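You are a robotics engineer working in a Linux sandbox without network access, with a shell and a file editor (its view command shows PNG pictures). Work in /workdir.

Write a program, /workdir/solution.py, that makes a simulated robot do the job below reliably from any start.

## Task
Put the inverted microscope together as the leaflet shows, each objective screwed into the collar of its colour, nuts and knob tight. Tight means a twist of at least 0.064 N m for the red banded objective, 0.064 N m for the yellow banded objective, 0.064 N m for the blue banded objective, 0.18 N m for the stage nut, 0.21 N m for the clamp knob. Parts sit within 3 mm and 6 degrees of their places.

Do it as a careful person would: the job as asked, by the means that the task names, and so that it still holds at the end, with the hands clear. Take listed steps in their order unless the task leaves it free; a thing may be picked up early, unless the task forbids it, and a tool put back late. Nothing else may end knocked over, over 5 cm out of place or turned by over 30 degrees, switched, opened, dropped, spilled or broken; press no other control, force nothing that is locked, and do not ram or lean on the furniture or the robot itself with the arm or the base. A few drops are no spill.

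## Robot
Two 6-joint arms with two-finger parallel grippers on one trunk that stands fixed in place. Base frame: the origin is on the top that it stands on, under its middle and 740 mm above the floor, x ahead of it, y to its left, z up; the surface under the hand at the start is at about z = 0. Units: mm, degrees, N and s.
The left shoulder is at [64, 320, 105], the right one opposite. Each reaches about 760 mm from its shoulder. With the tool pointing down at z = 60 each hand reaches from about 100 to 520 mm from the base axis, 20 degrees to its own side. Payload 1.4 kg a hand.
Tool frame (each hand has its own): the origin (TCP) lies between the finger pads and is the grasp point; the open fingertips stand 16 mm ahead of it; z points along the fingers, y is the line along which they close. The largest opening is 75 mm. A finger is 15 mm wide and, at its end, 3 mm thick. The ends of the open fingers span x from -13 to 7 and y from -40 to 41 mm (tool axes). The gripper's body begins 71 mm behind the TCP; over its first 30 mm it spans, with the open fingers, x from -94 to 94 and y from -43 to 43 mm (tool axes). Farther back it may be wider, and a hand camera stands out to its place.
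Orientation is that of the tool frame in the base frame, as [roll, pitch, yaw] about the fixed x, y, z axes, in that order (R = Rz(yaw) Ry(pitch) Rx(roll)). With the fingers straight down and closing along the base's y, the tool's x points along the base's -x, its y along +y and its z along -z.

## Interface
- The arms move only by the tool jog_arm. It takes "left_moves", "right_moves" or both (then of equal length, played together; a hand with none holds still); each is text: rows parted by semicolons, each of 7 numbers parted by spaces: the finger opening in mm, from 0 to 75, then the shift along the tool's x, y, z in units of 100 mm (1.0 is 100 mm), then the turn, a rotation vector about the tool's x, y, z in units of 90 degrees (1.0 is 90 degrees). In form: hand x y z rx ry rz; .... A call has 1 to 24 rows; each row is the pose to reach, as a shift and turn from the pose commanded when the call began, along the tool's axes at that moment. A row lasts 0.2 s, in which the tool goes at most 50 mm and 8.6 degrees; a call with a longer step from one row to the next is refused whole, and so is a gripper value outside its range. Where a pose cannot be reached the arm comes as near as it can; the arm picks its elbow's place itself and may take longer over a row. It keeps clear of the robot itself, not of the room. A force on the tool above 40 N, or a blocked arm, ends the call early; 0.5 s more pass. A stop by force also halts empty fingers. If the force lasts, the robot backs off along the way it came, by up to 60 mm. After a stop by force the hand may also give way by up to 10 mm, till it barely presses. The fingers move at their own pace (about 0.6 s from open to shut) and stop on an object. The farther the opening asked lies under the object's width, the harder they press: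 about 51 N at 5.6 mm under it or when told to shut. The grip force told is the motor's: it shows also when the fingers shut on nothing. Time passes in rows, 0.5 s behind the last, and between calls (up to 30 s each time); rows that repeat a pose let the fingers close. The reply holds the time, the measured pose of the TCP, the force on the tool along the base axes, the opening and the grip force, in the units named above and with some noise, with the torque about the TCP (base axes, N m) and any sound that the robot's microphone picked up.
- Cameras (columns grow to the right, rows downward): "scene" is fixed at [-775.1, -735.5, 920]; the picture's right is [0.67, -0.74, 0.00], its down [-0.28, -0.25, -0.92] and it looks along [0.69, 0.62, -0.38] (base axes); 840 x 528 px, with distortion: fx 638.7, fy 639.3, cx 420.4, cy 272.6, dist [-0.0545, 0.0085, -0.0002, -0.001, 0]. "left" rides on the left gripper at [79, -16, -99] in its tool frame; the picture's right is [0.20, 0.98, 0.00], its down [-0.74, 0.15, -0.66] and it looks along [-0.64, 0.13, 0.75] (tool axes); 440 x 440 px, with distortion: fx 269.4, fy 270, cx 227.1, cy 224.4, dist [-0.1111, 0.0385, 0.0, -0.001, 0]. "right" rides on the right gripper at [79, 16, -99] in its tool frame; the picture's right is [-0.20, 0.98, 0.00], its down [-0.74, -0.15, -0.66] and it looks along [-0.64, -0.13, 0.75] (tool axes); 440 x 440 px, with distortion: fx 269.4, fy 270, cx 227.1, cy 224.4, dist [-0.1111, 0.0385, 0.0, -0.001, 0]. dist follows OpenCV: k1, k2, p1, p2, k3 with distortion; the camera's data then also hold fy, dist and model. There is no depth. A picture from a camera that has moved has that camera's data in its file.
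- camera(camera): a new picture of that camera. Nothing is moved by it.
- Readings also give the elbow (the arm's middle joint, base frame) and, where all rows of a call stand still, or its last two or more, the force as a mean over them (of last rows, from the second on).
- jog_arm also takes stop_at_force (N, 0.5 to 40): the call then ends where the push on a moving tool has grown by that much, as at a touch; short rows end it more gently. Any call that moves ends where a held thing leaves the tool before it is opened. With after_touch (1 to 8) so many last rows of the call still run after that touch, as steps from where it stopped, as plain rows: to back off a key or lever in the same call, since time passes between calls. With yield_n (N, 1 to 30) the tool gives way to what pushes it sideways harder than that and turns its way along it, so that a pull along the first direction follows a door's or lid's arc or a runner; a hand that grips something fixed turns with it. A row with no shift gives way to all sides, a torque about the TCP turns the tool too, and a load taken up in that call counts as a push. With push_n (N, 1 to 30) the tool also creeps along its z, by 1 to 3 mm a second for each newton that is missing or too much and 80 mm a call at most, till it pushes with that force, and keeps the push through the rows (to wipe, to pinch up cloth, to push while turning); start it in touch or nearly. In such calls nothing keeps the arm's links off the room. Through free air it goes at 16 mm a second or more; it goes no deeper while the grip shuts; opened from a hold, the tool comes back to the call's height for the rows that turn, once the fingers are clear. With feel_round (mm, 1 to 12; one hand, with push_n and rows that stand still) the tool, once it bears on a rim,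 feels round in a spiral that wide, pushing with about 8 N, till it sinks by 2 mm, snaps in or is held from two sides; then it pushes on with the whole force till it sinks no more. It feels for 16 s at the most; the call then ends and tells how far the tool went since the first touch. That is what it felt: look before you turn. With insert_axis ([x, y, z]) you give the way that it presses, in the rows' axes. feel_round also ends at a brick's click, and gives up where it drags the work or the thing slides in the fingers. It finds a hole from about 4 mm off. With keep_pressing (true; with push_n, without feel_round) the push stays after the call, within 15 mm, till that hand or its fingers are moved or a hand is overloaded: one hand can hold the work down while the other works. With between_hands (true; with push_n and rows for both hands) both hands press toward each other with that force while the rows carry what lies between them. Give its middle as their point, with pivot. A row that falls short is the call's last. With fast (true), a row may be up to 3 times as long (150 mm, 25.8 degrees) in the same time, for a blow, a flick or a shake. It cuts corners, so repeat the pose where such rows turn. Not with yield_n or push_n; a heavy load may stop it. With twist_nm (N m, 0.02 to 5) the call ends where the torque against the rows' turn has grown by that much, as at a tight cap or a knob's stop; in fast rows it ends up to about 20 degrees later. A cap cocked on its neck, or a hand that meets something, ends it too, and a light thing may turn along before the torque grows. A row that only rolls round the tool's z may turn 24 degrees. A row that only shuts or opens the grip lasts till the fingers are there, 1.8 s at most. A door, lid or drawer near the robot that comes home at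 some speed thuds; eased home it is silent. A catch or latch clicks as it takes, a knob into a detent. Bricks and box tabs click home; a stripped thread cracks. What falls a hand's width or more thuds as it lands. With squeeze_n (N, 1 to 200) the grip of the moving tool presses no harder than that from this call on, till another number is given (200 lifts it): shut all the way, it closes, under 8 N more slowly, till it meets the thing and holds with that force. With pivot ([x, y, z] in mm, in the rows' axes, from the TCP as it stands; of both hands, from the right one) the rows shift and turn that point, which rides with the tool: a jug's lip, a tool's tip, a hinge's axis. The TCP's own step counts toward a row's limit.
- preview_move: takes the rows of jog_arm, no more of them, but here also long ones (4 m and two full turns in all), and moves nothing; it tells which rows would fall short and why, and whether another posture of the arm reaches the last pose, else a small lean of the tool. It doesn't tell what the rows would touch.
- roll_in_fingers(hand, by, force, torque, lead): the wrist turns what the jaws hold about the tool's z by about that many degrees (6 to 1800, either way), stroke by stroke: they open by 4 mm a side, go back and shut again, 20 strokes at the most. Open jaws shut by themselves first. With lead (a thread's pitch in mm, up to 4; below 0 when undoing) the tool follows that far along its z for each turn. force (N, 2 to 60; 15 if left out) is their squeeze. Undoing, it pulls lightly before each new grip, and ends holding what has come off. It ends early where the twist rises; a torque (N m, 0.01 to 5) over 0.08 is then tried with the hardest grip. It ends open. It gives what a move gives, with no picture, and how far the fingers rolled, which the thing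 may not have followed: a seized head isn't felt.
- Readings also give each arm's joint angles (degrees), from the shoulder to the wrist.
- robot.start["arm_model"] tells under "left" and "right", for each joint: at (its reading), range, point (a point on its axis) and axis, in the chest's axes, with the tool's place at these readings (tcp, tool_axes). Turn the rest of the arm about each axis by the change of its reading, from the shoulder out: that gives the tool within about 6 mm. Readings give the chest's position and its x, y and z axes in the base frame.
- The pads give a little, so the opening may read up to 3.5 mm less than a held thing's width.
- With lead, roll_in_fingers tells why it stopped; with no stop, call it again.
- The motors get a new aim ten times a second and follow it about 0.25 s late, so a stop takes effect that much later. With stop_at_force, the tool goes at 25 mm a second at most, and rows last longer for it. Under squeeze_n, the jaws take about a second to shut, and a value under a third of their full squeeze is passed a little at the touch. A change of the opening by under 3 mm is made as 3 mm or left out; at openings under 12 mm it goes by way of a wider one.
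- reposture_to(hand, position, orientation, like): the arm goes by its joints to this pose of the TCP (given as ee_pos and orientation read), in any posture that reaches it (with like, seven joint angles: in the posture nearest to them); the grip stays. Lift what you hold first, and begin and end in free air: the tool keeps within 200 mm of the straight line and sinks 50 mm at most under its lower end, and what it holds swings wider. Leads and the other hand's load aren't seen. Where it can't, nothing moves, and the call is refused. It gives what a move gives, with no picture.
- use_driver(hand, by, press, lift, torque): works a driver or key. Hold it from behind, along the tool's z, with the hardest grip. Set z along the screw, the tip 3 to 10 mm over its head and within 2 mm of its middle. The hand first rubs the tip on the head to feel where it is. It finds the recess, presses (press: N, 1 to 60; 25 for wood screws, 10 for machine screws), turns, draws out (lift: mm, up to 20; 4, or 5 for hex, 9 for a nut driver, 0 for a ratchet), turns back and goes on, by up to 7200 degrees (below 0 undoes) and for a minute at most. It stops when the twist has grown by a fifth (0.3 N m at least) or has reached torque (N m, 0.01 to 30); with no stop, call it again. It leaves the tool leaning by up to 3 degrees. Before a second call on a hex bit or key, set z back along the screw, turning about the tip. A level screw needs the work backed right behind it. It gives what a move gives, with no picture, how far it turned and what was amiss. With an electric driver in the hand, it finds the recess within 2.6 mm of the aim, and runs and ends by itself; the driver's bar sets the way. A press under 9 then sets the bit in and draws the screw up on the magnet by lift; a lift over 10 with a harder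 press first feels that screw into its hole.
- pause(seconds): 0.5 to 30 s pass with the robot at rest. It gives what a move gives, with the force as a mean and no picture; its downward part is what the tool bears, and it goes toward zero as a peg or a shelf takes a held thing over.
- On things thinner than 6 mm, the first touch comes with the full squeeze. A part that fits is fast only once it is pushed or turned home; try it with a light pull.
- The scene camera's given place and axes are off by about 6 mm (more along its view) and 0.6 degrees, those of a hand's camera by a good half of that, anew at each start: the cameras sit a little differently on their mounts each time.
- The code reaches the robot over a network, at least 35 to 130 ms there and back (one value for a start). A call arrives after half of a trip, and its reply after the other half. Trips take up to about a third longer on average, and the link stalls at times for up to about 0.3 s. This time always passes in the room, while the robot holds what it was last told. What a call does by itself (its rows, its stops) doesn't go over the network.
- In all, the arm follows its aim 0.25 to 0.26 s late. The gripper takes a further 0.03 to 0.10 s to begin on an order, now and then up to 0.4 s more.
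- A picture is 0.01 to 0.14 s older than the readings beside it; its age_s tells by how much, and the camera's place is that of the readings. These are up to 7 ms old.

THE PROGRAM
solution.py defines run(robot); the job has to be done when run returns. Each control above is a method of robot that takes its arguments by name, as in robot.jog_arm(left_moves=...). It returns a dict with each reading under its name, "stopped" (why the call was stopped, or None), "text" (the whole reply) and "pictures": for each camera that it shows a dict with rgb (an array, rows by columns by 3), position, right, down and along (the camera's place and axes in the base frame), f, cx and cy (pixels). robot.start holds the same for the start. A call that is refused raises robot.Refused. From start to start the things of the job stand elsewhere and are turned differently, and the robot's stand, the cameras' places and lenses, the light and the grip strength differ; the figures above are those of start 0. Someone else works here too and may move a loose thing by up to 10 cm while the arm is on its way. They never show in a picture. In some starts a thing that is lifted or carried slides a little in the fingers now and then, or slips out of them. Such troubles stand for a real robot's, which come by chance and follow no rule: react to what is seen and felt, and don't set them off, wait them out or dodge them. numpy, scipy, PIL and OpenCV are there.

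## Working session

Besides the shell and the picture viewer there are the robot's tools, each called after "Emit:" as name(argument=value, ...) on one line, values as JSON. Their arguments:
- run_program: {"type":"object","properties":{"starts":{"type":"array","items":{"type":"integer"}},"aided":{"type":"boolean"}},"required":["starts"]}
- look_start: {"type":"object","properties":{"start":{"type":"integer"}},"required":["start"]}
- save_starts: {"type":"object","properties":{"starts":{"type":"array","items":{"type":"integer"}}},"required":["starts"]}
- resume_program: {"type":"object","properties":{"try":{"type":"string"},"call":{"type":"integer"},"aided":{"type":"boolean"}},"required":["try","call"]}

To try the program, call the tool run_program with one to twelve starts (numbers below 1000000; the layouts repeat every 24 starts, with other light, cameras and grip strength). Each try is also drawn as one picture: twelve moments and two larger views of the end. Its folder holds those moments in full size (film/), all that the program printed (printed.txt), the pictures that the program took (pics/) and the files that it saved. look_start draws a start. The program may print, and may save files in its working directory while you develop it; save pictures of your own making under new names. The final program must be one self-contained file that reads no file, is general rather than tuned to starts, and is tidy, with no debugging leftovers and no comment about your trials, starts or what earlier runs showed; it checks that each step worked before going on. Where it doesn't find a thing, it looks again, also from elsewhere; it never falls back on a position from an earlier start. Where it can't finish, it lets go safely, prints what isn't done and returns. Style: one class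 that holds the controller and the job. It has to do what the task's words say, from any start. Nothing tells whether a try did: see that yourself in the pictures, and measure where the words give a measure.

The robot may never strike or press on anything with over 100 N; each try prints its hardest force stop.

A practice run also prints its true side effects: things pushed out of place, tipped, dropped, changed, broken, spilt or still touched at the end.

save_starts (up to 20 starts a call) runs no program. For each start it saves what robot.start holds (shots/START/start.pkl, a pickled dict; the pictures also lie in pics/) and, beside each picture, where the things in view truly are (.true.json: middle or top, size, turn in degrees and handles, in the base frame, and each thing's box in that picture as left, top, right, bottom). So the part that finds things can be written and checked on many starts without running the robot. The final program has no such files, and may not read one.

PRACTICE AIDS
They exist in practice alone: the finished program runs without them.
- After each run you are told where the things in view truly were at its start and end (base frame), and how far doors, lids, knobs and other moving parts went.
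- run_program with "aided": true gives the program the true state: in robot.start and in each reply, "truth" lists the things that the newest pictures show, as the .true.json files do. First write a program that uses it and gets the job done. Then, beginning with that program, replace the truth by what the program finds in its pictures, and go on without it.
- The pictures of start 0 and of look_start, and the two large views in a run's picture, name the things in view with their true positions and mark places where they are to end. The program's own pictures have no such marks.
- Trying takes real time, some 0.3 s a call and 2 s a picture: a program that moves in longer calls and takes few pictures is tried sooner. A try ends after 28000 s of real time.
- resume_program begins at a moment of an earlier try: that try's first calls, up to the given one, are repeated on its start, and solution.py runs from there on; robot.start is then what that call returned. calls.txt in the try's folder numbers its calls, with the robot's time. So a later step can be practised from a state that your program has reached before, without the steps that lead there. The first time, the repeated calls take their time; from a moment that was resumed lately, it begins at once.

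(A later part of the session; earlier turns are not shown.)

```bash
cd /workdir; sed -n 1,330p src/b_see.py
```

```text
# ---------------------------------------------------------------- the job

STOCK = {kind: 2 if kind in ('stage nut', 'eyepiece', 'eyecup') else 1 for kind in MODELS}
# Turn about its own axis after which a thing looks the same (others: any turn).
PERIOD = {'stand': 360, 'leaflet': 360, 'nosepiece': 360, 'lamp arm': 360, 'stage plate': 180, 'lamp pillar': 180}


def job_step(name, kind, host, seat, depth, twist=0., lead=1., rest=0., hover=16.):
    """A part, what it goes on, its final pose there, how far it slides on, and how much higher it is brought.

    A screwed part also has the torque that makes it tight, its lead, and the height at which its thread takes.
    """
    return Record(name=name, kind=kind, host=host, seat=seat, depth=depth, twist=twist, lead=lead, rest=rest,
                  clear=depth + hover)


STEPS = [
    job_step('nosepiece', 'nosepiece', 'stand', pose((28, 0, 52.2)), 10.1),
    *[job_step(kind, kind, 'nosepiece', COLLARS[colour] @ shift(Z, 7.75), 5, .064, .75, 2.3)
      for kind, colour in (('red objective', RED), ('yellow objective', YELLOW), ('blue objective', BLUE))],
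    job_step('stage plate', 'stage plate', 'stand', shift(Z, 110), 22),
    *[job_step(f'stage nut {i + 1}', 'stage nut', 'stand', pose((x, y, 120)), 12, .18, 1, 6) for i, (x, y) in enumerate(STUDS)],
    job_step('dish ring', 'dish ring', 'stage plate', shift(Z, 3), 7),
    job_step('culture dish', 'culture dish', 'dish ring', shift(Z, 12), 5),
    job_step('lamp pillar', 'lamp pillar', 'stand', pose((112.55, 0, 50)), 50),
    job_step('lamp arm', 'lamp arm', 'lamp pillar', shift(Z, 146), 22, hover=29),
    job_step('clamp knob', 'clamp knob', 'lamp pillar', shift(Z, 168), 13, .21, 1, 6),
    job_step('condenser', 'condenser', 'lamp arm', LAMP_RING @ shift(Z, -19.9), 36.2),
    job_step('light filter', 'light filter', 'condenser', shift(Z, 42.3), 5.7),
    job_step('lamp housing', 'lamp housing', 'lamp arm', LAMP_RING @ shift(Z, 16.3), 12),
    *[job_step(f'eyepiece {i + 1}', 'eyepiece', 'stand', tube @ shift(Z, -22), 22) for i, tube in enumerate(TUBES)],
    *[job_step(f'eyecup {i + 1}', 'eyecup', f'eyepiece {i + 1}', shift(Z, 44), 10) for i in range(2)]]

# Where each part can be gripped: ahead of its axis, beside it and the fingertips' height,
# then its width there, the hand's headings in the part's frame, and a handicap.
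ALONG, ACROSS, ROUND = (0, 180), (90, 270), range(0, 360, 15)
GRIPS = {
    'nosepiece': [(0, 0, 15, 21.2, ROUND, 0)],
    'red objective': [(0, 0, 18.6, 22.5, ROUND, 0)],
    'yellow objective': [(0, 0, 20, 22.5, ROUND, 0)],
    'blue objective': [(0, 0, 24, 22.5, ROUND, 0)],
    'stage plate': [(0, y, 2, 52.5, ALONG, 0) for y in (48.5, -48.5)] + [(0, y, 2, 57.5, ACROSS, 3) for y in (51, -51)],
    'stage nut': [(0, 0, 4, 26, ROUND, 0)],
    'dish ring': [(0, 0, 9, 58, ROUND, 0)],
    'culture dish': [(0, 0, 6.8, 35, ROUND, 0)],
    'lamp pillar': [(0, 0, z, width, turns, 0) for z in (104, 120) for width, turns in ((32, ALONG), (26, ACROSS))],
    'lamp arm': [(-50, 0, 3, 22.6, [0], 0), (50, 0, 3, 22.6, [180], 0), (0, 0, 16.3, 35.7, ACROSS, 0)],
    'clamp knob': [(0, 0, 4, 32, ROUND, 0)],
    'condenser': [(0, 0, 38, 39.7, ROUND, 0)],
    'light filter': [(0, 0, 7.5, 31.6, ROUND, 0)],
    'lamp housing': [(0, 0, 22, 49.5, ROUND, 0)],
    'eyepiece': [(0, 0, 29, 29.7, ROUND, 0)],
    'eyecup': [(0, y, 13, 8, ROUND, 0) for y in (16.2, -16.2)]}
SQUEEZE = {'culture dish': 8, 'eyecup': 30, 'light filter': 20}
PITCHES = np.array([0, 7, 14, 21, 28, 35, 40, 45, 50])
PAD = shift(Z, 10)
ON_TABLE = (30, 30, .1, .1, .1, 15)
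LEAN = {'stand': .02, 'lamp pillar': .4, 'lamp arm': .7}
WIDE = (7, 6, 5, 4, 3, 2, 2)
HIGH, LOW = 195, 62


def grip_poses(place, pitch, turn):
    """Hand poses that put the fingertips at a place, leaning by `pitch` about their closing line."""
    lowest = 5.5 * np.cos(np.radians(pitch)) + 6.6 * np.sin(np.radians(pitch))
    return spin(Z, turn) @ pose(place) @ shift(Z, lowest) @ spin(Y, 180 - pitch) @ inverse(PAD)


def idle_turn(kind, offset):
    """The share of a pose's turn about z that makes no difference to a kind of thing."""
    turn = np.degrees(np.arctan2(offset[1, 0] - offset[0, 1], offset[0, 0] + offset[1, 1]))
    return PERIOD[kind] * round(turn / PERIOD[kind]) if kind in PERIOD else turn


class Assembler:
    """Controls both arms, keeps track of all things, and does the job."""

    def __init__(self, robot):
        self.robot = robot
        self.state, self.cov = np.zeros(0), np.zeros((0, 0))
        self.things = [Record(kind=kind, frame=None, carrier=None, trust=0, tight=False, slots=self.new_slots(ON_TABLE))
                       for kind, count in STOCK.items() for _ in range(count)]
        self.arms = [self.new_arm(name) for name in ('left', 'right')]
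        self.note(robot.start)
        self.fitted = {}
        self.random = np.random.default_rng(0)
        cells = grid(np.arange(0, 760, 25), np.arange(-950, 951, 25), [15])
        self.cells = cells[self.in_work_area(cells)]
        self.unseen, self.searching = np.ones(len(self.cells)), False

    # ------------------------------------------------------------ the filter

    def new_slots(self, spread):
        start = len(self.state)
        self.state, self.cov = np.pad(self.state, (0, len(spread))), np.pad(self.cov, (0, len(spread)))
        slots = np.arange(start, len(self.state))
        self.cov[slots, slots] = np.square(spread)
        return slots

    def new_arm(self, name):
        start = self.robot.start
        foot = np.add(start['arm_model'][name]['point'][0], start['chest position'])
        read = self.read_pose(start, name)
        slots = self.new_slots(np.r_[FOOT_SPREAD[name], ARM_SPREAD[6:]])
        return Record(name=name, base=pose((*foot[:2], 0)), slots=slots, aim=read, last_look=read,
                      mount=inverse(read) @ self.camera_pose(start['pictures'][name]), opening=75., opened=75.,
                      table=None, held=None, way_out=None, blocked=np.zeros((0, 6)), parked=False)

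    @staticmethod
    def read_pose(reply, name):
        turn = Rotation.from_euler('xyz', reply[name + '_orientation'], degrees=True)
        return pose(reply[name + '_ee_pos'], turn.as_rotvec(degrees=True))

    @staticmethod
    def camera_pose(picture):
        turn = Rotation.from_matrix(np.transpose([picture[key] for key in ('right', 'down', 'along')]))
        return pose(picture['position'], turn.as_rotvec(degrees=True))

    def note(self, reply):
        for arm in self.arms:
            arm.read, arm.gap = self.read_pose(reply, arm.name), reply[arm.name + '_finger_gap']
            arm.force, arm.torque = (np.array(reply[arm.name + key]) for key in ('_contact_force', '_wrist_torque'))

    def tool(self, arm, state=None):
        """Where a hand truly is."""
        state = self.state if state is None else state
        return chain(arm.base, solve(arm.base, arm.read)[0], state[..., arm.slots])[-1]

    def camera(self, arm, state=None):
        state = self.state if state is None else state
        return self.tool(arm, state) @ arm.mount @ twist(state[..., arm.slots[MOUNT]])

    def place_of(self, thing, state=None):
        """Where a thing truly is. It rests on the table, in a hand or on the stand."""
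        if thing.frame is None:
            raise RuntimeError(f'the {thing.kind} is not where it was')
        state = self.state if state is None else state
        own = thing.frame @ twist(state[thing.slots])
        if thing.carrier is None:
            return own
        return (self.tool if self.is_arm(thing.carrier) else self.place_of)(thing.carrier, state) @ own

    def is_arm(self, carrier):
        return any(carrier is arm for arm in self.arms)

    def put(self, thing, frame, spread, carrier=None, axes=None):
        """Start a thing's estimate afresh at a pose in its carrier. The spread is along its own axes or along `axes`."""
        thing.frame, thing.carrier = frame, carrier
        self.state[thing.slots] = self.cov[thing.slots] = self.cov[:, thing.slots] = 0
        root = np.linalg.solve(screws(frame), screws(frame if axes is None else axes)) * spread
        self.cov[np.ix_(thing.slots, thing.slots)] = root @ root.T

    def ancestry(self, thing):
        """A thing and all that carries it."""
        if thing is None or self.is_arm(thing):
            return []
        return [thing] + self.ancestry(thing.carrier)

    def motions(self, state):
        """For each hand, camera and thing: the world motion that each entry of the state gives it."""
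        found = {}
        for arm in self.arms:
            nudged = np.tile(state, (len(arm.slots), 1))
            nudged[np.arange(len(arm.slots)), arm.slots] += .01
            for key, locate in ((id(arm), self.tool), (arm.name, self.camera)):
                here, found[key] = locate(arm, state), np.zeros((6, len(state)))
                found[key][:, arm.slots] = screws(here) @ untwist(inverse(here) @ locate(arm, nudged)).T / .01
        for thing in sorted(self.known(), key=lambda thing: len(self.ancestry(thing))):
            found[id(thing)] = found.get(id(thing.carrier), np.zeros((6, len(state)))).copy()
            found[id(thing)][:, thing.slots] = screws(self.place_of(thing, state))
        return found

    def known(self, kind=None):
        return [thing for thing in self.things
                if kind in (None, thing.kind) and all(link.frame is not None for link in self.ancestry(thing))]

    # ------------------------------------------------------------ seeing

    def picture(self, arm):
        """Take a picture, and let the drift forget as much as the hand has moved since the last one."""
        shot = self.robot.camera(camera=arm.name)['pictures'][arm.name]
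        arm.read = self.camera_pose(shot) @ inverse(arm.mount)
        moved, arm.last_look = untwist(inverse(arm.last_look) @ arm.read), arm.read
        keep, slots = np.exp(-.6 - norm(moved[:3]) / 100 - norm(moved[3:]) / 30), arm.slots[PLAY.start:]
        self.state[slots] *= keep
        self.cov[slots] *= keep
        self.cov[:, slots] *= keep
        self.cov[slots, slots] += (1 - keep ** 2) * ARM_SPREAD[PLAY.start:] ** 2
        image = cv2.GaussianBlur(np.asarray(shot['rgb'], np.float32), (0, 0), .6)
        noise = np.median(norm(image[:200, 2:] - image[:200, :-2]))
        view = Record(arm=arm, image=image, grain=max(.6 * noise, .008 * np.median(image[:200])), maps={},
                      lens=np.array([[shot['f'], 0, shot['cx']], [0, shot['fy'], shot['cy']], [0, 0, 1]]),
                      distortion=np.array(shot['dist'], float))
        rows, columns = image.shape[:2]
        pixels = grid(np.arange(2, rows, 4), np.arange(2, columns, 4))[:, ::-1]
        rays, camera = rays_of(view, pixels), self.camera(arm)
        owner = cast(self.scene(arm, self.state), rays)[2]
        hand = ((owner >= 0) & (owner < 3)).reshape(-1, len(range(2, columns, 4))).astype(np.uint8)
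        view.open = cv2.dilate(cv2.resize(hand, (columns, rows), interpolation=cv2.INTER_NEAREST), np.ones((7, 7))) == 0
        bare = pixels[(owner < 0) & self.in_work_area(self.on_level(camera, rays, 0)) & view.open[pixels[:, 1], pixels[:, 0]]]
        if len(bare) > 1500 or arm.table is None:
            arm.table = np.median(hues(image)[bare[:, 1], bare[:, 0]], 0)
        view.table = arm.table
        return view

    @staticmethod
    def on_level(camera, rays, height):
        """Where rays from a camera meet a level plane."""
        rays = rays @ camera[:3, :3].T
        return camera[:3, 3] + rays * ((height - camera[2, 3]) / np.minimum(rays[:, 2], -1e-3))[:, None]

    def in_work_area(self, points):
        reach = np.array([norm(points[..., :2] - arm.base[:2, 3]) for arm in self.arms])
        return (reach.min(0) < 700) & (reach.min(0) > 90) & (norm(points[..., :2]) > 70) & (points[..., 0] > -20)

    def scene(self, arm, state):
        """Models and poses in a hand's camera: its fingers, its palm, then all known things."""
        seen_from = inverse(self.camera(arm, state))
        tool = seen_from @ self.tool(arm, state)
        hand = [(finger, tool @ shift(Y, side * arm.gap / 2)) for finger, side in zip(FINGERS, (1, -1))] + [(PALM, tool)]
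        return hand + [(MODELS[thing.kind], seen_from @ self.place_of(thing, state)) for thing in self.known()]

    def index_of(self, thing):
        return 3 + [other is thing for other in self.known()].index(True)

    def match(self, view, things, reaches=(3, 2.5, 2, 2), fingers=False, guess=None):
        """Fit the state to a picture's edges, without yet believing it.

        `guess` maps points in the camera to where a coarse search has found them.
        """
        arm, state = view.arm, self.state.copy()
        owners = [arm] * 3 + self.known()
        subjects = [i for i, owner in enumerate(owners) if any(owner is thing for thing in things) or i < 2 * fingers]
        motions, cov = self.motions(state), self.cov
        for stage, reach in enumerate([None] * (guess is not None) + list(reaches)):
            scene, camera = self.scene(arm, state), self.camera(arm, state)
            if stage % 2 == 0 or stage == 1 and guess is not None:
                edges = subjects and trace(view, scene, subjects)
                if not (edges and len(edges.curve)):
                    return Record(state=self.state, cov=self.cov, quality={}, extent={}, surprise=0, agreed=0, expected=0)
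                room = elbow_room(edges)
            frames = np.array([frame for _, frame in scene])
            point = carry(frames[edges.owner], edges.local[:, None])[:, 0]
            pixel = project(view, point)
            if reach is None:
                offset = ((project(view, carry(guess, point)) - pixel) * edges.normal).sum(1)
                clear, weight = 0 * offset, .2
            else:
                offset, clear = measure(view, edges, pixel, reach, room if reach <= 3 else None)
                weight = clear * (room.min(1) > 2.2) / (1 + (offset / (.25 * reach)) ** 2) / (.17 * reach) ** 2
            weight = weight * np.minimum(1, 5 / np.bincount(edges.curve)[edges.curve])
            slope = np.stack([((project(view, point + .01 * axis) - pixel) * edges.normal).sum(1) / .01
                              for axis in (X, Y, Z)], -1) @ camera[:3, :3].T
            rows = np.c_[slope, np.cross(carry(camera, point), slope)]
            information, pull = np.zeros_like(self.cov), np.zeros_like(state)
            for index in np.unique(edges.owner):
                mine, motion = edges.owner == index, motions[id(owners[index])] - motions[arm.name]
                weighted = rows[mine].T * weight[mine]
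                information += motion.T @ (weighted @ rows[mine]) @ motion
                pull += motion.T @ (weighted @ (offset[mine] + rows[mine] @ (motion @ (state - self.state))))
            gain = np.linalg.inv(np.eye(len(state)) + information @ self.cov)
            cov = self.cov @ gain
            state, surprise = self.state + cov @ pull, (gain @ pull) @ cov @ pull
        plain = edges.sides[:, 0] == edges.sides[:, 1]
        count = np.where(plain, .3, 1) * np.where(room.min(1) > 2.2, 1, .2)
        agreed = np.bincount(edges.owner, count * (clear > .2) * (abs(offset) < .9), len(owners))
        extent = np.bincount(edges.owner, count, len(owners))
        return Record(state=state, cov=(cov + cov.T) / 2, surprise=surprise, agreed=agreed.sum(), expected=extent.sum(),
                      quality={id(owners[i]): agreed[i] / (extent[i] + 1) for i in subjects},
                      extent={id(owners[i]): extent[i] for i in subjects})

    def believe(self, fit):
        self.state, self.cov = fit.state, fit.cov

    def search(self, view, kind):
        """The likeliest poses of a kind of thing standing on the table."""
        body, camera, period = MODELS[kind], self.camera(view.arm), PERIOD.get(kind, 0)
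        slack, anchor = slack_for(body), body.centre * (kind != 'leaflet')
        rows, columns = view.open.shape
        pixels = grid(np.arange(0, columns, slack), np.arange(0, rows, slack))
        points = self.on_level(camera, rays_of(view, pixels), anchor[2])
        distance = norm(points - camera[:3, 3])
        pixel_size = body.radius * view.lens[0, 0] / distance
        keep = self.in_work_area(points) & (distance < 650) & (pixel_size < 330)
        for thing in self.known():
            keep &= self.distance_to([thing], points) > 0
        materials = np.r_[body.cones[:, 10], body.quads[:, 12]]
        key = CREAM if CREAM in materials else int(materials.max() if kind.count('objective') == 0 else materials[3])
        if key != STEEL:
            present = (likeness(view, slack)[key] < .6) | ~view.open
            keep &= cv2.distanceTransform(present.astype(np.uint8), cv2.DIST_L2, 3)[pixels[:, 1], pixels[:, 0]] < .5 * pixel_size
        cells, found = (pixels // (22 * slack)) @ [1, 100], []
        for cell in np.unique(cells[keep]):
            spots = points[keep & (cells == cell)]
            size = pixel_size[keep & (cells == cell)].mean()
            turns = np.arange(0, 30, np.clip(130 * slack / size, 5, 15)) if period else np.zeros(1)
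            away = (spots.mean(0) - camera[:3, 3]) @ [1, 1j, 0]
            for yaw in np.angle(away, True) + [-45, -15, 15] if kind == 'leaflet' else np.arange(0, period or 1, 30):
                frames = pose(spots[:, None], (yaw + turns)[:, None] * Z).reshape(-1, 4, 4) @ pose(-anchor)
                middle = pose(spots.mean(0), (yaw + turns.mean()) * Z) @ pose(-anchor)
                edges = trace(view, [(body, inverse(camera) @ middle)], [0], max(3, size / 7), slack + 1, False)
                rating = rate(view, thinned(edges, 70), inverse(camera) @ frames, slack)
                found.append((rating.max(), frames[rating.argmax()]))
        best = []
        for rating, frame in sorted(found, key=lambda item: -item[0]):
            if rating < .2 or len(best) > slack:
                break
            change = [untwist(inverse(other) @ frame) for other in best]
            if all(norm(c[:3]) > min(.4 * body.radius, 40) or period and abs(c[5]) > 20 for c in change):
                best.append(frame)
        return best

    def distance_to(self, things, points):
        """Signed distance from points to the nearest solid of some things, up to 130 mm."""
        flat = points.reshape(-1, 3)
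        nearest = np.full(len(flat), 130.)
        for thing in things:
            body = MODELS[thing.kind]
            local = carry(inverse(self.place_of(thing)), flat)
            near = np.flatnonzero(((local - body.centre) ** 2).sum(1) < (body.radius + 130) ** 2)
            for solid in body.solids if len(near) else ():
                beyond = abs(carry(solid[:12].reshape(3, 4), local[near]))
                if not solid[13]:
                    beyond = np.c_[norm(beyond[:, :2]), np.full(len(near), -1e3), beyond[:, 2]]
                beyond -= solid[12:]
                nearest[near] = np.minimum(nearest[near], norm(np.maximum(beyond, 0)) + np.minimum(beyond.max(1), 0))
        return nearest.reshape(points.shape[:-1])
```

```bash
cd /workdir; sed -n 330,490p src/b_see.py; cat src/c_move.py
```

```text
    def calibrate_mount(self, view):
        """Find how the camera sits on the hand from where it sees the fingers."""
        view = Record(**{**vars(view), 'open': view.open | True})
        edges = trace(view, self.scene(view.arm, self.state)[:3], (0, 1), aside=3)
        edges.local = edges.point
        moves = pose(grid(*[np.arange(-9, 9.1, 1.5)] * 3))
        fits = [self.match(view, [], (4, 3, 2, 2), True, moves[i]) for i in np.argsort(-rate(view, edges, moves, 2))[:4]]
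        best = max(fits, key=lambda fit: fit.agreed)
        self.believe(best)
        return best.agreed / best.expected

    def appraise(self, view, thing, state):
        """How well a thing's edges and colours agree with a picture."""
        scene = self.scene(view.arm, state)
        index = self.index_of(thing)
        edges = trace(view, scene, [index], 3)
        return rate(view, edges, scene[index][1][None], 1)[0] if len(edges.curve) else 0

    def home_in(self, view, thing, frame):
        """Refine a rough pose on the table by random trials, allowing for the camera's errors. Gives a pose in the camera."""
        body, camera = MODELS[thing.kind], self.camera(view.arm)
        self.put(thing, frame, ON_TABLE)
        seen, slack = inverse(camera) @ frame, slack_for(body)
        centre = carry(seen, [body.centre])[0]
        about = pose(centre, unit(np.cross(Z, centre)) * np.degrees(np.arccos(unit(centre)[2])))
        motions, aside = self.motions(self.state), 1.2 * slack * norm(centre) / view.lens[0, 0]
        slope = np.linalg.solve(screws(camera @ about), motions[id(thing)] - motions[view.arm.name])
        information = np.linalg.inv(slope @ self.cov @ slope.T) + np.diag(np.array([aside, aside, 99, 5, 5, 5]) ** -2.)
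        root, count = np.linalg.cholesky(np.linalg.inv(information)), 40 * slack ** 2
        edges, draws = thinned(trace(view, [(body, seen)], [0], 4, 3, False), 130), np.zeros((1, 6))
        for stage in range(4):
            draws = self.random.choice(draws, count) + self.random.normal(size=(count, 6)) @ root.T * .6 ** stage
            rating = rate(view, edges, about @ twist(draws) @ inverse(about) @ seen, max(slack - stage, 2))
            draws = draws[np.argsort(-rating)[:15]]
        return about @ twist(draws[0]) @ inverse(about) @ seen

    def try_out(self, view, thing, frame, seen):
        """Fit a thing on the table from a rough pose and its pose in the camera, and tell how convincing it looks."""
        self.put(thing, frame, ON_TABLE)
        guess = seen @ inverse(frame) @ self.camera(view.arm)
        fit = self.match(view, [thing], (4, 3, 2, 2) if thing.kind in GRIPS else WIDE, guess=guess)
        return np.sqrt(self.appraise(view, thing, fit.state) * fit.quality.get(id(thing), 0)), fit

    def scan(self, view, kinds):
        """Look in a picture for those things of some kinds whose place is not known."""
        def missing(kind):
            return next((thing for thing in self.things if thing.kind == kind and thing.frame is None), None)

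        finds = []
        for kind in filter(missing, kinds):
            thing = missing(kind)
            for frame in self.search(view, kind):
                seen = self.home_in(view, thing, frame)
                finds.append((self.try_out(view, thing, frame, seen)[0], kind, frame, seen))
                thing.frame = None
        for merit, kind, frame, seen in sorted(finds, key=lambda find: -find[0]):
            thing, room = missing(kind), self.distance_to(self.known(), carry(frame, [MODELS[kind].centre]))[0]
            if thing and room > 5 and merit > (.55 if kind in GRIPS else .63):
                self.believe(self.try_out(view, thing, frame, seen)[1])
                thing.trust = 0
                self.log('FOUND', kind, merit, untwist(self.place_of(thing))[[0, 1, 5]])

    def loosen(self, thing, spread, axes):
        """Allow for a thing having moved along some axes, which are given in its carrier."""
        root = np.linalg.solve(screws(thing.frame), screws(axes)) * spread
        self.cov[np.ix_(thing.slots, thing.slots)] += root @ root.T

    def track(self, view, thing, axes, spread, loosen=True):
        """Follow a thing that may have moved along some axes, which are given in its carrier; far if it fits badly."""
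        def quality(fit):
            return fit.quality.get(id(thing), 1)

        def likeliest(count, scale, start=0):
            draws = start + self.random.normal(size=(count, 6)) * np.linspace(0, scale, count)[:, None]
            moves = about @ twist(draws * spread) @ inverse(about)
            rating = rate(view, edges, moves, 2) / (1 + norm(draws) / 25 / max(scale - 1, 1))
            return draws[rating.argmax()], moves[rating.argmax()], rating.max() / max(rating[0], 1e-3)

        scene, index = self.scene(view.arm, self.state), self.index_of(thing)
        edges = thinned(trace(view, scene, [index], 4, 3), 120)
        edges.local, about = edges.point, scene[index][1] @ inverse(thing.frame) @ axes
        spread = spread * np.repeat([1, min(1, 25 / MODELS[thing.kind].radius)], 3)
        self.loosen(thing, .07 * spread, axes)
        if len(edges.curve) < 9:
            return
        draw, move, gain = likeliest(4000, 1.5)
        if gain > 1.12:
            self.log('slip', thing.kind, draw * spread, gain)
            self.loosen(thing, loosen * .7 * spread, axes)
            self.believe(self.match(view, [thing], guess=move))
        near, cov = quality(self.match(view, [thing])), self.cov.copy()
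        if near < .42:
            self.loosen(thing, 2 * spread, axes)
            far = max((self.match(view, [thing], WIDE, guess=likeliest(1500, 5)[1]) for _ in range(6)), key=quality)
            self.log('far', thing.kind, near, quality(far), (far.state - self.state)[thing.slots])
            self.believe(far if quality(far) > max(near + .15, .42) else Record(state=self.state, cov=cov))

    def look(self, arm, released=None, spread=None):
        """Take a picture and update everything in it. Things that are plainly not where they were are sought anew."""
        view = self.picture(arm)
        if arm.held:
            self.track(view, arm.held, PAD, (3, .3, 4, .7, 5, .5), arm.held.trust > 0)
        things = [thing for thing in self.known() if thing.kind != 'leaflet']
        if released:
            self.believe(self.fit_scene(view, [thing for thing in things if thing is not released]))
            self.track(view, released, released.frame, spread)
        first = fit = self.match(view, [released]) if released else self.fit_scene(view, things)
        doubted = [id(thing) for thing in things if fit.quality.get(id(thing), 0) < .35 and fit.extent.get(id(thing))]
        if doubted:
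            fit = self.fit_scene(view, [thing for thing in things if id(thing) not in doubted and not released])
        self.believe(fit)
        view.merit = {id(thing): np.sqrt(self.appraise(view, thing, self.state) * first.quality[id(thing)])
                      for thing in things if first.extent.get(id(thing), 0) > 12}
        self.log('look', view, arm.name, f'{fit.agreed:.0f}/{fit.expected:.0f} s{fit.surprise:.0f}', [(t.kind, view.merit[id(t)]) for t in things if id(t) in view.merit])
        for thing in things:
            merit = view.merit.get(id(thing), .5)
            thing.trust = max(min(thing.trust + int(merit > .6) - int(merit < .42) - int(merit < .2), 2), -1)
            if thing.trust < 0 and thing.carrier is None:
                self.forget(thing)
        if any(thing.frame is None for thing in self.things):
            self.scan(view, ['stand'])
            self.scan(view, ['leaflet'])
            if self.known('stand') and self.known('leaflet') or self.searching:
                self.scan(view, list(GRIPS))
                self.unseen *= 1 - .85 * self.sight(arm, self.camera(arm), self.cells, True)
        return view

    def forget(self, thing):
        """A thing is not where it was: the table round that place has to be searched again."""
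        self.log('forget', thing.kind)
        if thing.frame is not None:
            apart = norm((self.cells - carry(self.place_of(thing), [MODELS[thing.kind].centre]))[:, :2])
            self.unseen = np.maximum(self.unseen, .02 + np.exp(-(apart / 110) ** 2))
        thing.frame = thing.carrier = None

    def fit_scene(self, view, things):
        """Match a picture with a short and a long reach; if the camera's pose is uncertain, also search its turn."""
        def score(fit):
            return fit.agreed - fit.surprise / 2

        arm, resting = view.arm, [thing for thing in things if not self.is_arm(thing.carrier)]
        fit = max(self.match(view, things), self.match(view, things, WIDE), key=score)
        camera, turning = self.camera(arm), np.linalg.solve(screws(self.camera(arm)), self.motions(self.state)[arm.name])
        spread = np.sqrt(np.diag(turning @ self.cov @ turning.T))
        doubt = norm(spread[3:5]) + norm(spread[:2]) / 5
        if resting and (doubt > .6 or fit.agreed < .5 * fit.expected):
            edges = thinned(trace(view, self.scene(arm, self.state), [self.index_of(thing) for thing in resting], 7, 4), 200)
            edges.local, limit = edges.point, np.clip(2.5 * doubt, 2.4, 10.2)
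            span, rolls = np.arange(-limit, limit + .1, .6), int(spread[5] * 1.5)
            turns = grid(span, span, np.arange(-rolls, rolls + 1) * 1.5)
            rating = rate(view, edges, pose(turn=turns), 3) if len(edges.curve) else np.zeros(len(turns))
            for _ in range(3):
                best = turns[rating.argmax()]
                fit = max(fit, self.match(view, things, WIDE, guess=pose(turn=best)), key=score)
                rating[norm(turns - best) < 1.6] = 0
        return fit

    # ------------------------------------------------------------ moving

    def joints_for(self, arm, tools):
        """Joint readings that truly put a hand at some poses, and the degrees they have to spare."""
        read = tools
        for _ in range(3):
            read = read @ inverse(chain(arm.base, solve(arm.base, read)[0], self.state[arm.slots])[-1]) @ tools
        return solve(arm.base, read)

    def reading_for(self, arm, tools):
        return chain(arm.base, self.joints_for(arm, tools)[0])[-1]

    def jog(self, arm, reads, hold=0, **options):
        """Send a hand through poses as its motors read them. Returns why it was stopped, if it was."""
        reads = np.array([arm.aim] * (arm.opening != arm.opened) + [*reads] + [reads[-1]] * hold)
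        arm.opened = arm.opening
        for first in range(0, len(reads), 24):
            rows = untwist(inverse(arm.aim) @ reads[first:first + 24]) / np.repeat([100, 90], 3)
            text = ';'.join(' '.join(f'{value:.5f}' for value in (arm.opening, *row)) for row in rows)
            reply = self.robot.jog_arm(**{arm.name + '_moves': text}, **options)
            self.note(reply)
            arm.aim, arm.parked = reads[first + len(rows) - 1], False
            short = any(words in reply['text'] for words in ('out of reach', 'short by'))
            if reply['stopped'] or short or 'push_n' in options:
                arm.aim = arm.read
            if self.check_load(arm):
                raise RuntimeError('a part slipped out of the fingers')
            if short:
                arm.blocked = np.vstack([arm.blocked, solve(arm.base, arm.read)[0]])
                raise RuntimeError('the arm could not follow its path')
            if reply['stopped']:
                return reply['stopped']
        return None

    def check_load(self, arm):
        """Tell whether a hand has lost its load; that then has to be found again."""
        lost = arm.held and arm.gap < arm.width - 6
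        if lost:
            self.forget(arm.held)
            arm.held = None
        return lost

    def follow(self, arm, tools, pace=1., hold=2, **options):
        """Take a hand smoothly along closely spaced poses as read."""
        steps = untwist(inverse(tools[:-1]) @ tools[1:])
        length = np.r_[0, np.cumsum(np.maximum(norm(steps[:, :3]) / 36, norm(steps[:, 3:]) / 7) / pace + 1e-9)]
        rows = int(length[-1] + min(2, 1.5 * np.sqrt(length[-1]))) + 1
        speed = np.minimum(np.minimum(np.arange(rows) + 1, rows - np.arange(rows)), 3)
        place = np.interp(np.cumsum(speed) / speed.sum() * length[-1], length, np.arange(len(tools)))
        index = np.minimum(place.astype(int), len(steps) - 1)
        return self.jog(arm, tools[index] @ twist(steps[index] * (place - index)[:, None]), hold, **options)

    def slide(self, arm, goal, pace=.5, **options):
        """Move a hand along a straight line to a true pose."""
        start = self.tool(arm)
        way = start @ twist(np.linspace(0, 1, 6)[:, None] * untwist(inverse(start) @ goal))
        reads = self.reading_for(arm, way)
        return self.follow(arm, np.array([arm.aim, *reads[1:]]), pace, **options)

    def creep(self, arm, goal):
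        """Move a hand slowly by what it lacks to a true pose, adding to whatever push it has."""
        lacking = inverse(arm.read) @ self.reading_for(arm, goal)
        self.follow(arm, np.array([arm.aim, arm.aim @ lacking]), .06, hold=1)

    def back_off(self, arm, length):
        """Leave a part or a seat the way the hand came, as far as the arm reaches."""
        goals = shift(arm.way_out, np.linspace(0, length, 12)) @ self.tool(arm)
        reached = np.cumprod(self.joints_for(arm, goals)[1] > -1).sum()
        self.slide(arm, goals[max(reached - 1, 0)], hold=1)

    def set_fingers(self, arm, opening, squeeze=200):
        arm.opening = float(np.clip(opening, 0, 75))
        self.jog(arm, [arm.aim], 0 if opening else 2, squeeze_n=squeeze)

    def room(self, arm, joints, gap, things, floor, held=None):
        """Least free room round an arm at stacks of joint readings. `held` is a ball cover of its load."""
        frames = chain(arm.base, joints, self.state[arm.slots])
        balls = np.vstack([hand_balls(gap, arm.mount)] + [held] * (held is not None))
        hand, links = carry(frames[-1], balls[:, :3]), link_balls(frames)
        points, radii = np.concatenate([hand, links[..., 9:, :]], -2), np.r_[balls[:, 3], LINK_BALLS[9:, 4]]
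        own = np.concatenate([links[..., :9, :], np.broadcast_to(LINK_BALLS[:9, 4:], links[..., :9, :1].shape)], -1)
        rooms = [(np.minimum(self.distance_to(things, points), points[..., 2] - floor) - radii - 8 * (radii > 15)).min(-1),
                 3 * (between(hand, balls[:, 3], own) - 18), 3 * (between(points, radii, TRUNK) - 22)]
        if len(arm.blocked):
            rooms.append(10 * (norm(joints[..., None, :] - arm.blocked).min(-1) - 5))
        return np.minimum.reduce(rooms)

    def free_room(self, arm, joints):
        """Room for a journey: high over things not yet found, wide of the free pillar, and with the dish level."""
        things = [thing for thing in self.known() if not self.is_arm(thing.carrier)]
        in_hand = arm.held and inverse(self.tool(arm)) @ self.place_of(arm.held)
        held = arm.held and cover(MODELS[arm.held.kind], in_hand)
        pillar = self.known('lamp pillar')
        floor = LOW if pillar and pillar[0].trust > 0 or arm.held else HIGH
        room = self.room(arm, joints, arm.gap, things, floor - 22, held)
        if pillar and pillar[0].carrier is None:
            beside = self.room(arm, joints, arm.gap, pillar, -99, held)
            room = np.minimum(room, np.maximum(.4 * beside, beside - 35))
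        if arm.held and arm.held.kind == 'culture dish':
            lean = norm((chain(arm.base, joints, self.state[arm.slots])[-1] @ in_hand)[..., :2, 2])
            room = np.minimum(room, 4 * (13 - np.degrees(lean)))
        return room

    def route(self, arm, ends, margin):
        """The shortest way between two postures through random raised ones that keeps some margin, as straight legs."""
        upright = arm.held is not None and arm.held.kind == 'culture dish'
        share = self.random.choice([0, 0, .15, .3, .5, .7, .85, 1, 1], (400, 1))
        tools = chain(arm.base, ends[0] + share * (ends[1] - ends[0]))[-1]
        outward = unit((tools[:, :3, 3] - arm.base[:3, 3]) * [1, 1, 0])
        offsets = self.random.uniform((-170, -60, 0, 0, -50), (50, 60, 190, 35 * (not upright), 50), (400, 5))
        out, side, up, lean, turn = (offsets * self.random.uniform(.2, 1.2, (400, 1))).T[..., None]
        tools[:, :3, :3] = (pose(turn=-lean * np.cross(Z, outward)) @ pose(turn=turn * Z) @ tools)[:, :3, :3]
        tools[:, :3, 3] += out * outward + side * np.cross(Z, outward) + up * Z
        vias, spare = solve(arm.base, tools)
        vias = vias[spare > 2]
        nodes = np.r_[ends, vias[self.free_room(arm, vias) > margin + 2][:70]]
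        tips, rooms = chain(arm.base, ends)[-1][:, :3, 3], self.free_room(arm, ends)
        lengths = norm((nodes[:, None] - nodes) * [7, 6, 6, 4, 3, 1.5]) + 30
        legs = {}
        while len(legs) < 250:
            before = shortest_path(lengths, directed=False, indices=0, return_predecessors=True)[1]
            if before[1] < 0:
                break
            way = [1]
            while way[0]:
                way.insert(0, before[way[0]])
            unchecked = [leg for leg in zip(way, way[1:]) if leg not in legs]
            if not unchecked:
                self.log('travel', arm.name, nodes[way].round(), len(legs), rooms, margin)
                return [legs[leg] for leg in zip(way, way[1:])]
            a, b = unchecked[0]
            joints = legs[a, b] = np.linspace(nodes[a], nodes[b], 3 + int(lengths[a, b] / 14))
            gone = norm(chain(arm.base, joints)[-1][:, None, :3, 3] - tips)
            if (self.free_room(arm, joints) < np.minimum((rooms - 2 + margin * gone / 100).min(1), margin)).any():
                lengths[a, b] = lengths[b, a] = 0
        return None

    def travel(self, arm, goal):
        """Take a hand round all things to a true pose."""
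        end, spare = self.joints_for(arm, goal)
        if spare < 0:
            raise RuntimeError('a pose is out of reach')
        ends = np.array([solve(arm.base, arm.read)[0], end])
        legs = next(filter(None, (self.route(arm, ends, margin) for margin in (20, 16, 12, 9, 7, 5))), None)
        if not legs:
            raise RuntimeError('there is no free way for the arm')
        arm.aim, arm.way_out = arm.read, None
        for leg in legs:
            if self.follow(arm, chain(arm.base, leg)[-1], .6 if arm.held else 1, 2 * (leg is legs[-1])):
                raise RuntimeError('the arm met something on its way')

    def lookout(self, arm, heading, reach, height, pitch, turn=0):
        """A pose of the hand in the axes of its arm; all numbers may be stacks."""
        place = np.multiply.outer(reach, X) + np.multiply.outer(height, Z)
        return arm.base @ spin(Z, heading) @ pose(place) @ spin(Z, turn) @ spin(Y, 180 - np.asarray(pitch))

    def park(self, arm):
        if not arm.parked:
            self.travel(arm, self.lookout(arm, 95 if arm.name == 'left' else -30, 240, 225, 22))
            arm.parked = True

    def give_way_to(self, arm):
        self.park(self.arms[arm is self.arms[0]])

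    # ------------------------------------------------------------ searching

    def sight(self, arm, cameras, points, hidden=False):
        """How well a hand's camera shows some points from each of many poses, from 0 to 1."""
        local = carry(inverse(cameras), points)
        pixel = project(arm.view, local)
        u, v = np.moveaxis(np.clip(pixel, 0, np.array(arm.view.open.shape[::-1]) - 1).astype(int), -1, 0)
        steep = (cameras[..., None, 2, 3] - points[:, 2]) / norm(local)
        value = arm.inner[v, u] * (local[..., 2] > 60) * np.clip(1.7 - norm(local) / 300, 0, 1) * np.clip(3 * steep - .6, 0, 1)
        if hidden:
            scene = [(MODELS[thing.kind], inverse(cameras) @ self.place_of(thing)) for thing in self.known()]
            shown = np.flatnonzero(value)
            value[shown] *= cast(scene, unit(local[shown]))[0] > norm(local[shown]) - 45
        return value

    def vantage(self, arm, points, weights):
        """Go to where a hand's camera best shows some points, and look."""
        here = solve(arm.base, arm.read)[0]
        first = -90 if arm.name == 'left' else -15
        near = 480 if self.known('leaflet') else 260
        tools = self.lookout(arm, *self.random.uniform((first, 130, 90, 0, -75), (100, near, 250, 40, 75), (900, 5)).T)
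        joints, spare = self.joints_for(arm, tools)
        keep = spare > 3
        keep[keep] = self.free_room(arm, joints[keep]) > 22 + min(self.doubt(arm, arm.read), 20)
        if not keep.any():
            raise RuntimeError('there is no free place to look from')
        tools, cameras = tools[keep], tools[keep] @ arm.mount
        ease = self.random.uniform(.85, 1, len(tools)) / (1 + abs(joints[keep] - here)[:, 0] / 200)
        best = np.argsort(-self.sight(arm, cameras, points) @ weights * ease)[:10]
        gains = [self.sight(arm, cameras[i], points, True) @ weights * ease[i] for i in best]
        self.travel(arm, tools[best[np.argmax(gains)]])
        return self.look(arm)

    def doubt(self, arm, tool, thing=None):
        """Spread of a hand's true place at a pose, as seen from a thing if one is given."""
        errors = self.state[arm.slots] + .01 * np.eye(len(arm.slots) + 1, len(arm.slots), -1)
        tips = chain(arm.base, solve(arm.base, tool)[0], errors)[-1][:, :3, 3]
        slope = np.zeros((3, len(self.state)))
        slope[:, arm.slots] = (tips[1:] - tips[0]).T / .01
        if thing:
            motion = self.motions(self.state)[id(thing)]
            slope -= motion[:3] + np.cross(motion[3:].T, tips[0]).T
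        return np.sqrt(np.trace(slope @ self.cov @ slope.T))

    def explore(self):
        """Look at what is left unsearched of the table, and again at things that were seen only once."""
        arm, lost = self.arms[0], any(thing.frame is None for thing in self.things)
        unsure = [carry(self.place_of(thing), [MODELS[thing.kind].centre])[0] for thing in self.known()
                  if thing.trust < 1 and thing.carrier is None and thing.kind != 'leaflet']
        stand = self.known('stand')
        centre = self.place_of(stand[0])[:3, 3] if stand else arm.base[:3, 3] + 250 * X
        weights = self.unseen * np.exp(-(norm(self.cells - centre) / 480) ** 4) * (self.distance_to(self.known(), self.cells) > 0)
        self.searching = True
        self.give_way_to(arm)
        self.vantage(arm, np.vstack([self.cells, *unsure]), np.r_[weights * lost, [8] * len(unsure)])

    def survey(self):
        """Calibrate both cameras and find everything."""
        for arm in self.arms:
            arm.view = self.picture(arm)
            self.calibrate_mount(arm.view)
            border = np.pad(self.picture(arm).open[1:-1, 1:-1], 1).astype(np.uint8)
            arm.inner = np.clip(cv2.distanceTransform(border, cv2.DIST_L2, 3) / 25 - .3, 0, 1)
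            here = self.tool(arm)
            heading = solve(arm.base, arm.read)[0][0]
            self.slide(arm, shift(Z, 225 - here[2, 3]) @ here @ pose(turn=-24 * spin(Z, heading)[:3, 1] @ here[:3, :3]), 1)
        left, right = self.arms
        self.park(right)
        for heading, reach in ((0, 140), (20, 140), (-15, 200), (10, 180), (-30, 140), (40, 140), (-8, 130)):
            if not (self.known('stand') and self.known('leaflet')):
                self.travel(left, self.lookout(left, heading, reach, 215, 26))
                self.look(left)
        for count in range(30):
            if all(thing.frame is not None and (thing.trust > 0 or thing.kind == 'leaflet' or count > 12) for thing in self.things):
                break
            self.explore()
        if not self.known('stand'):
            raise RuntimeError('the stand cannot be found')
        self.fitted['stand'] = self.known('stand')[0]
        self.log('CK', 'survey')
```

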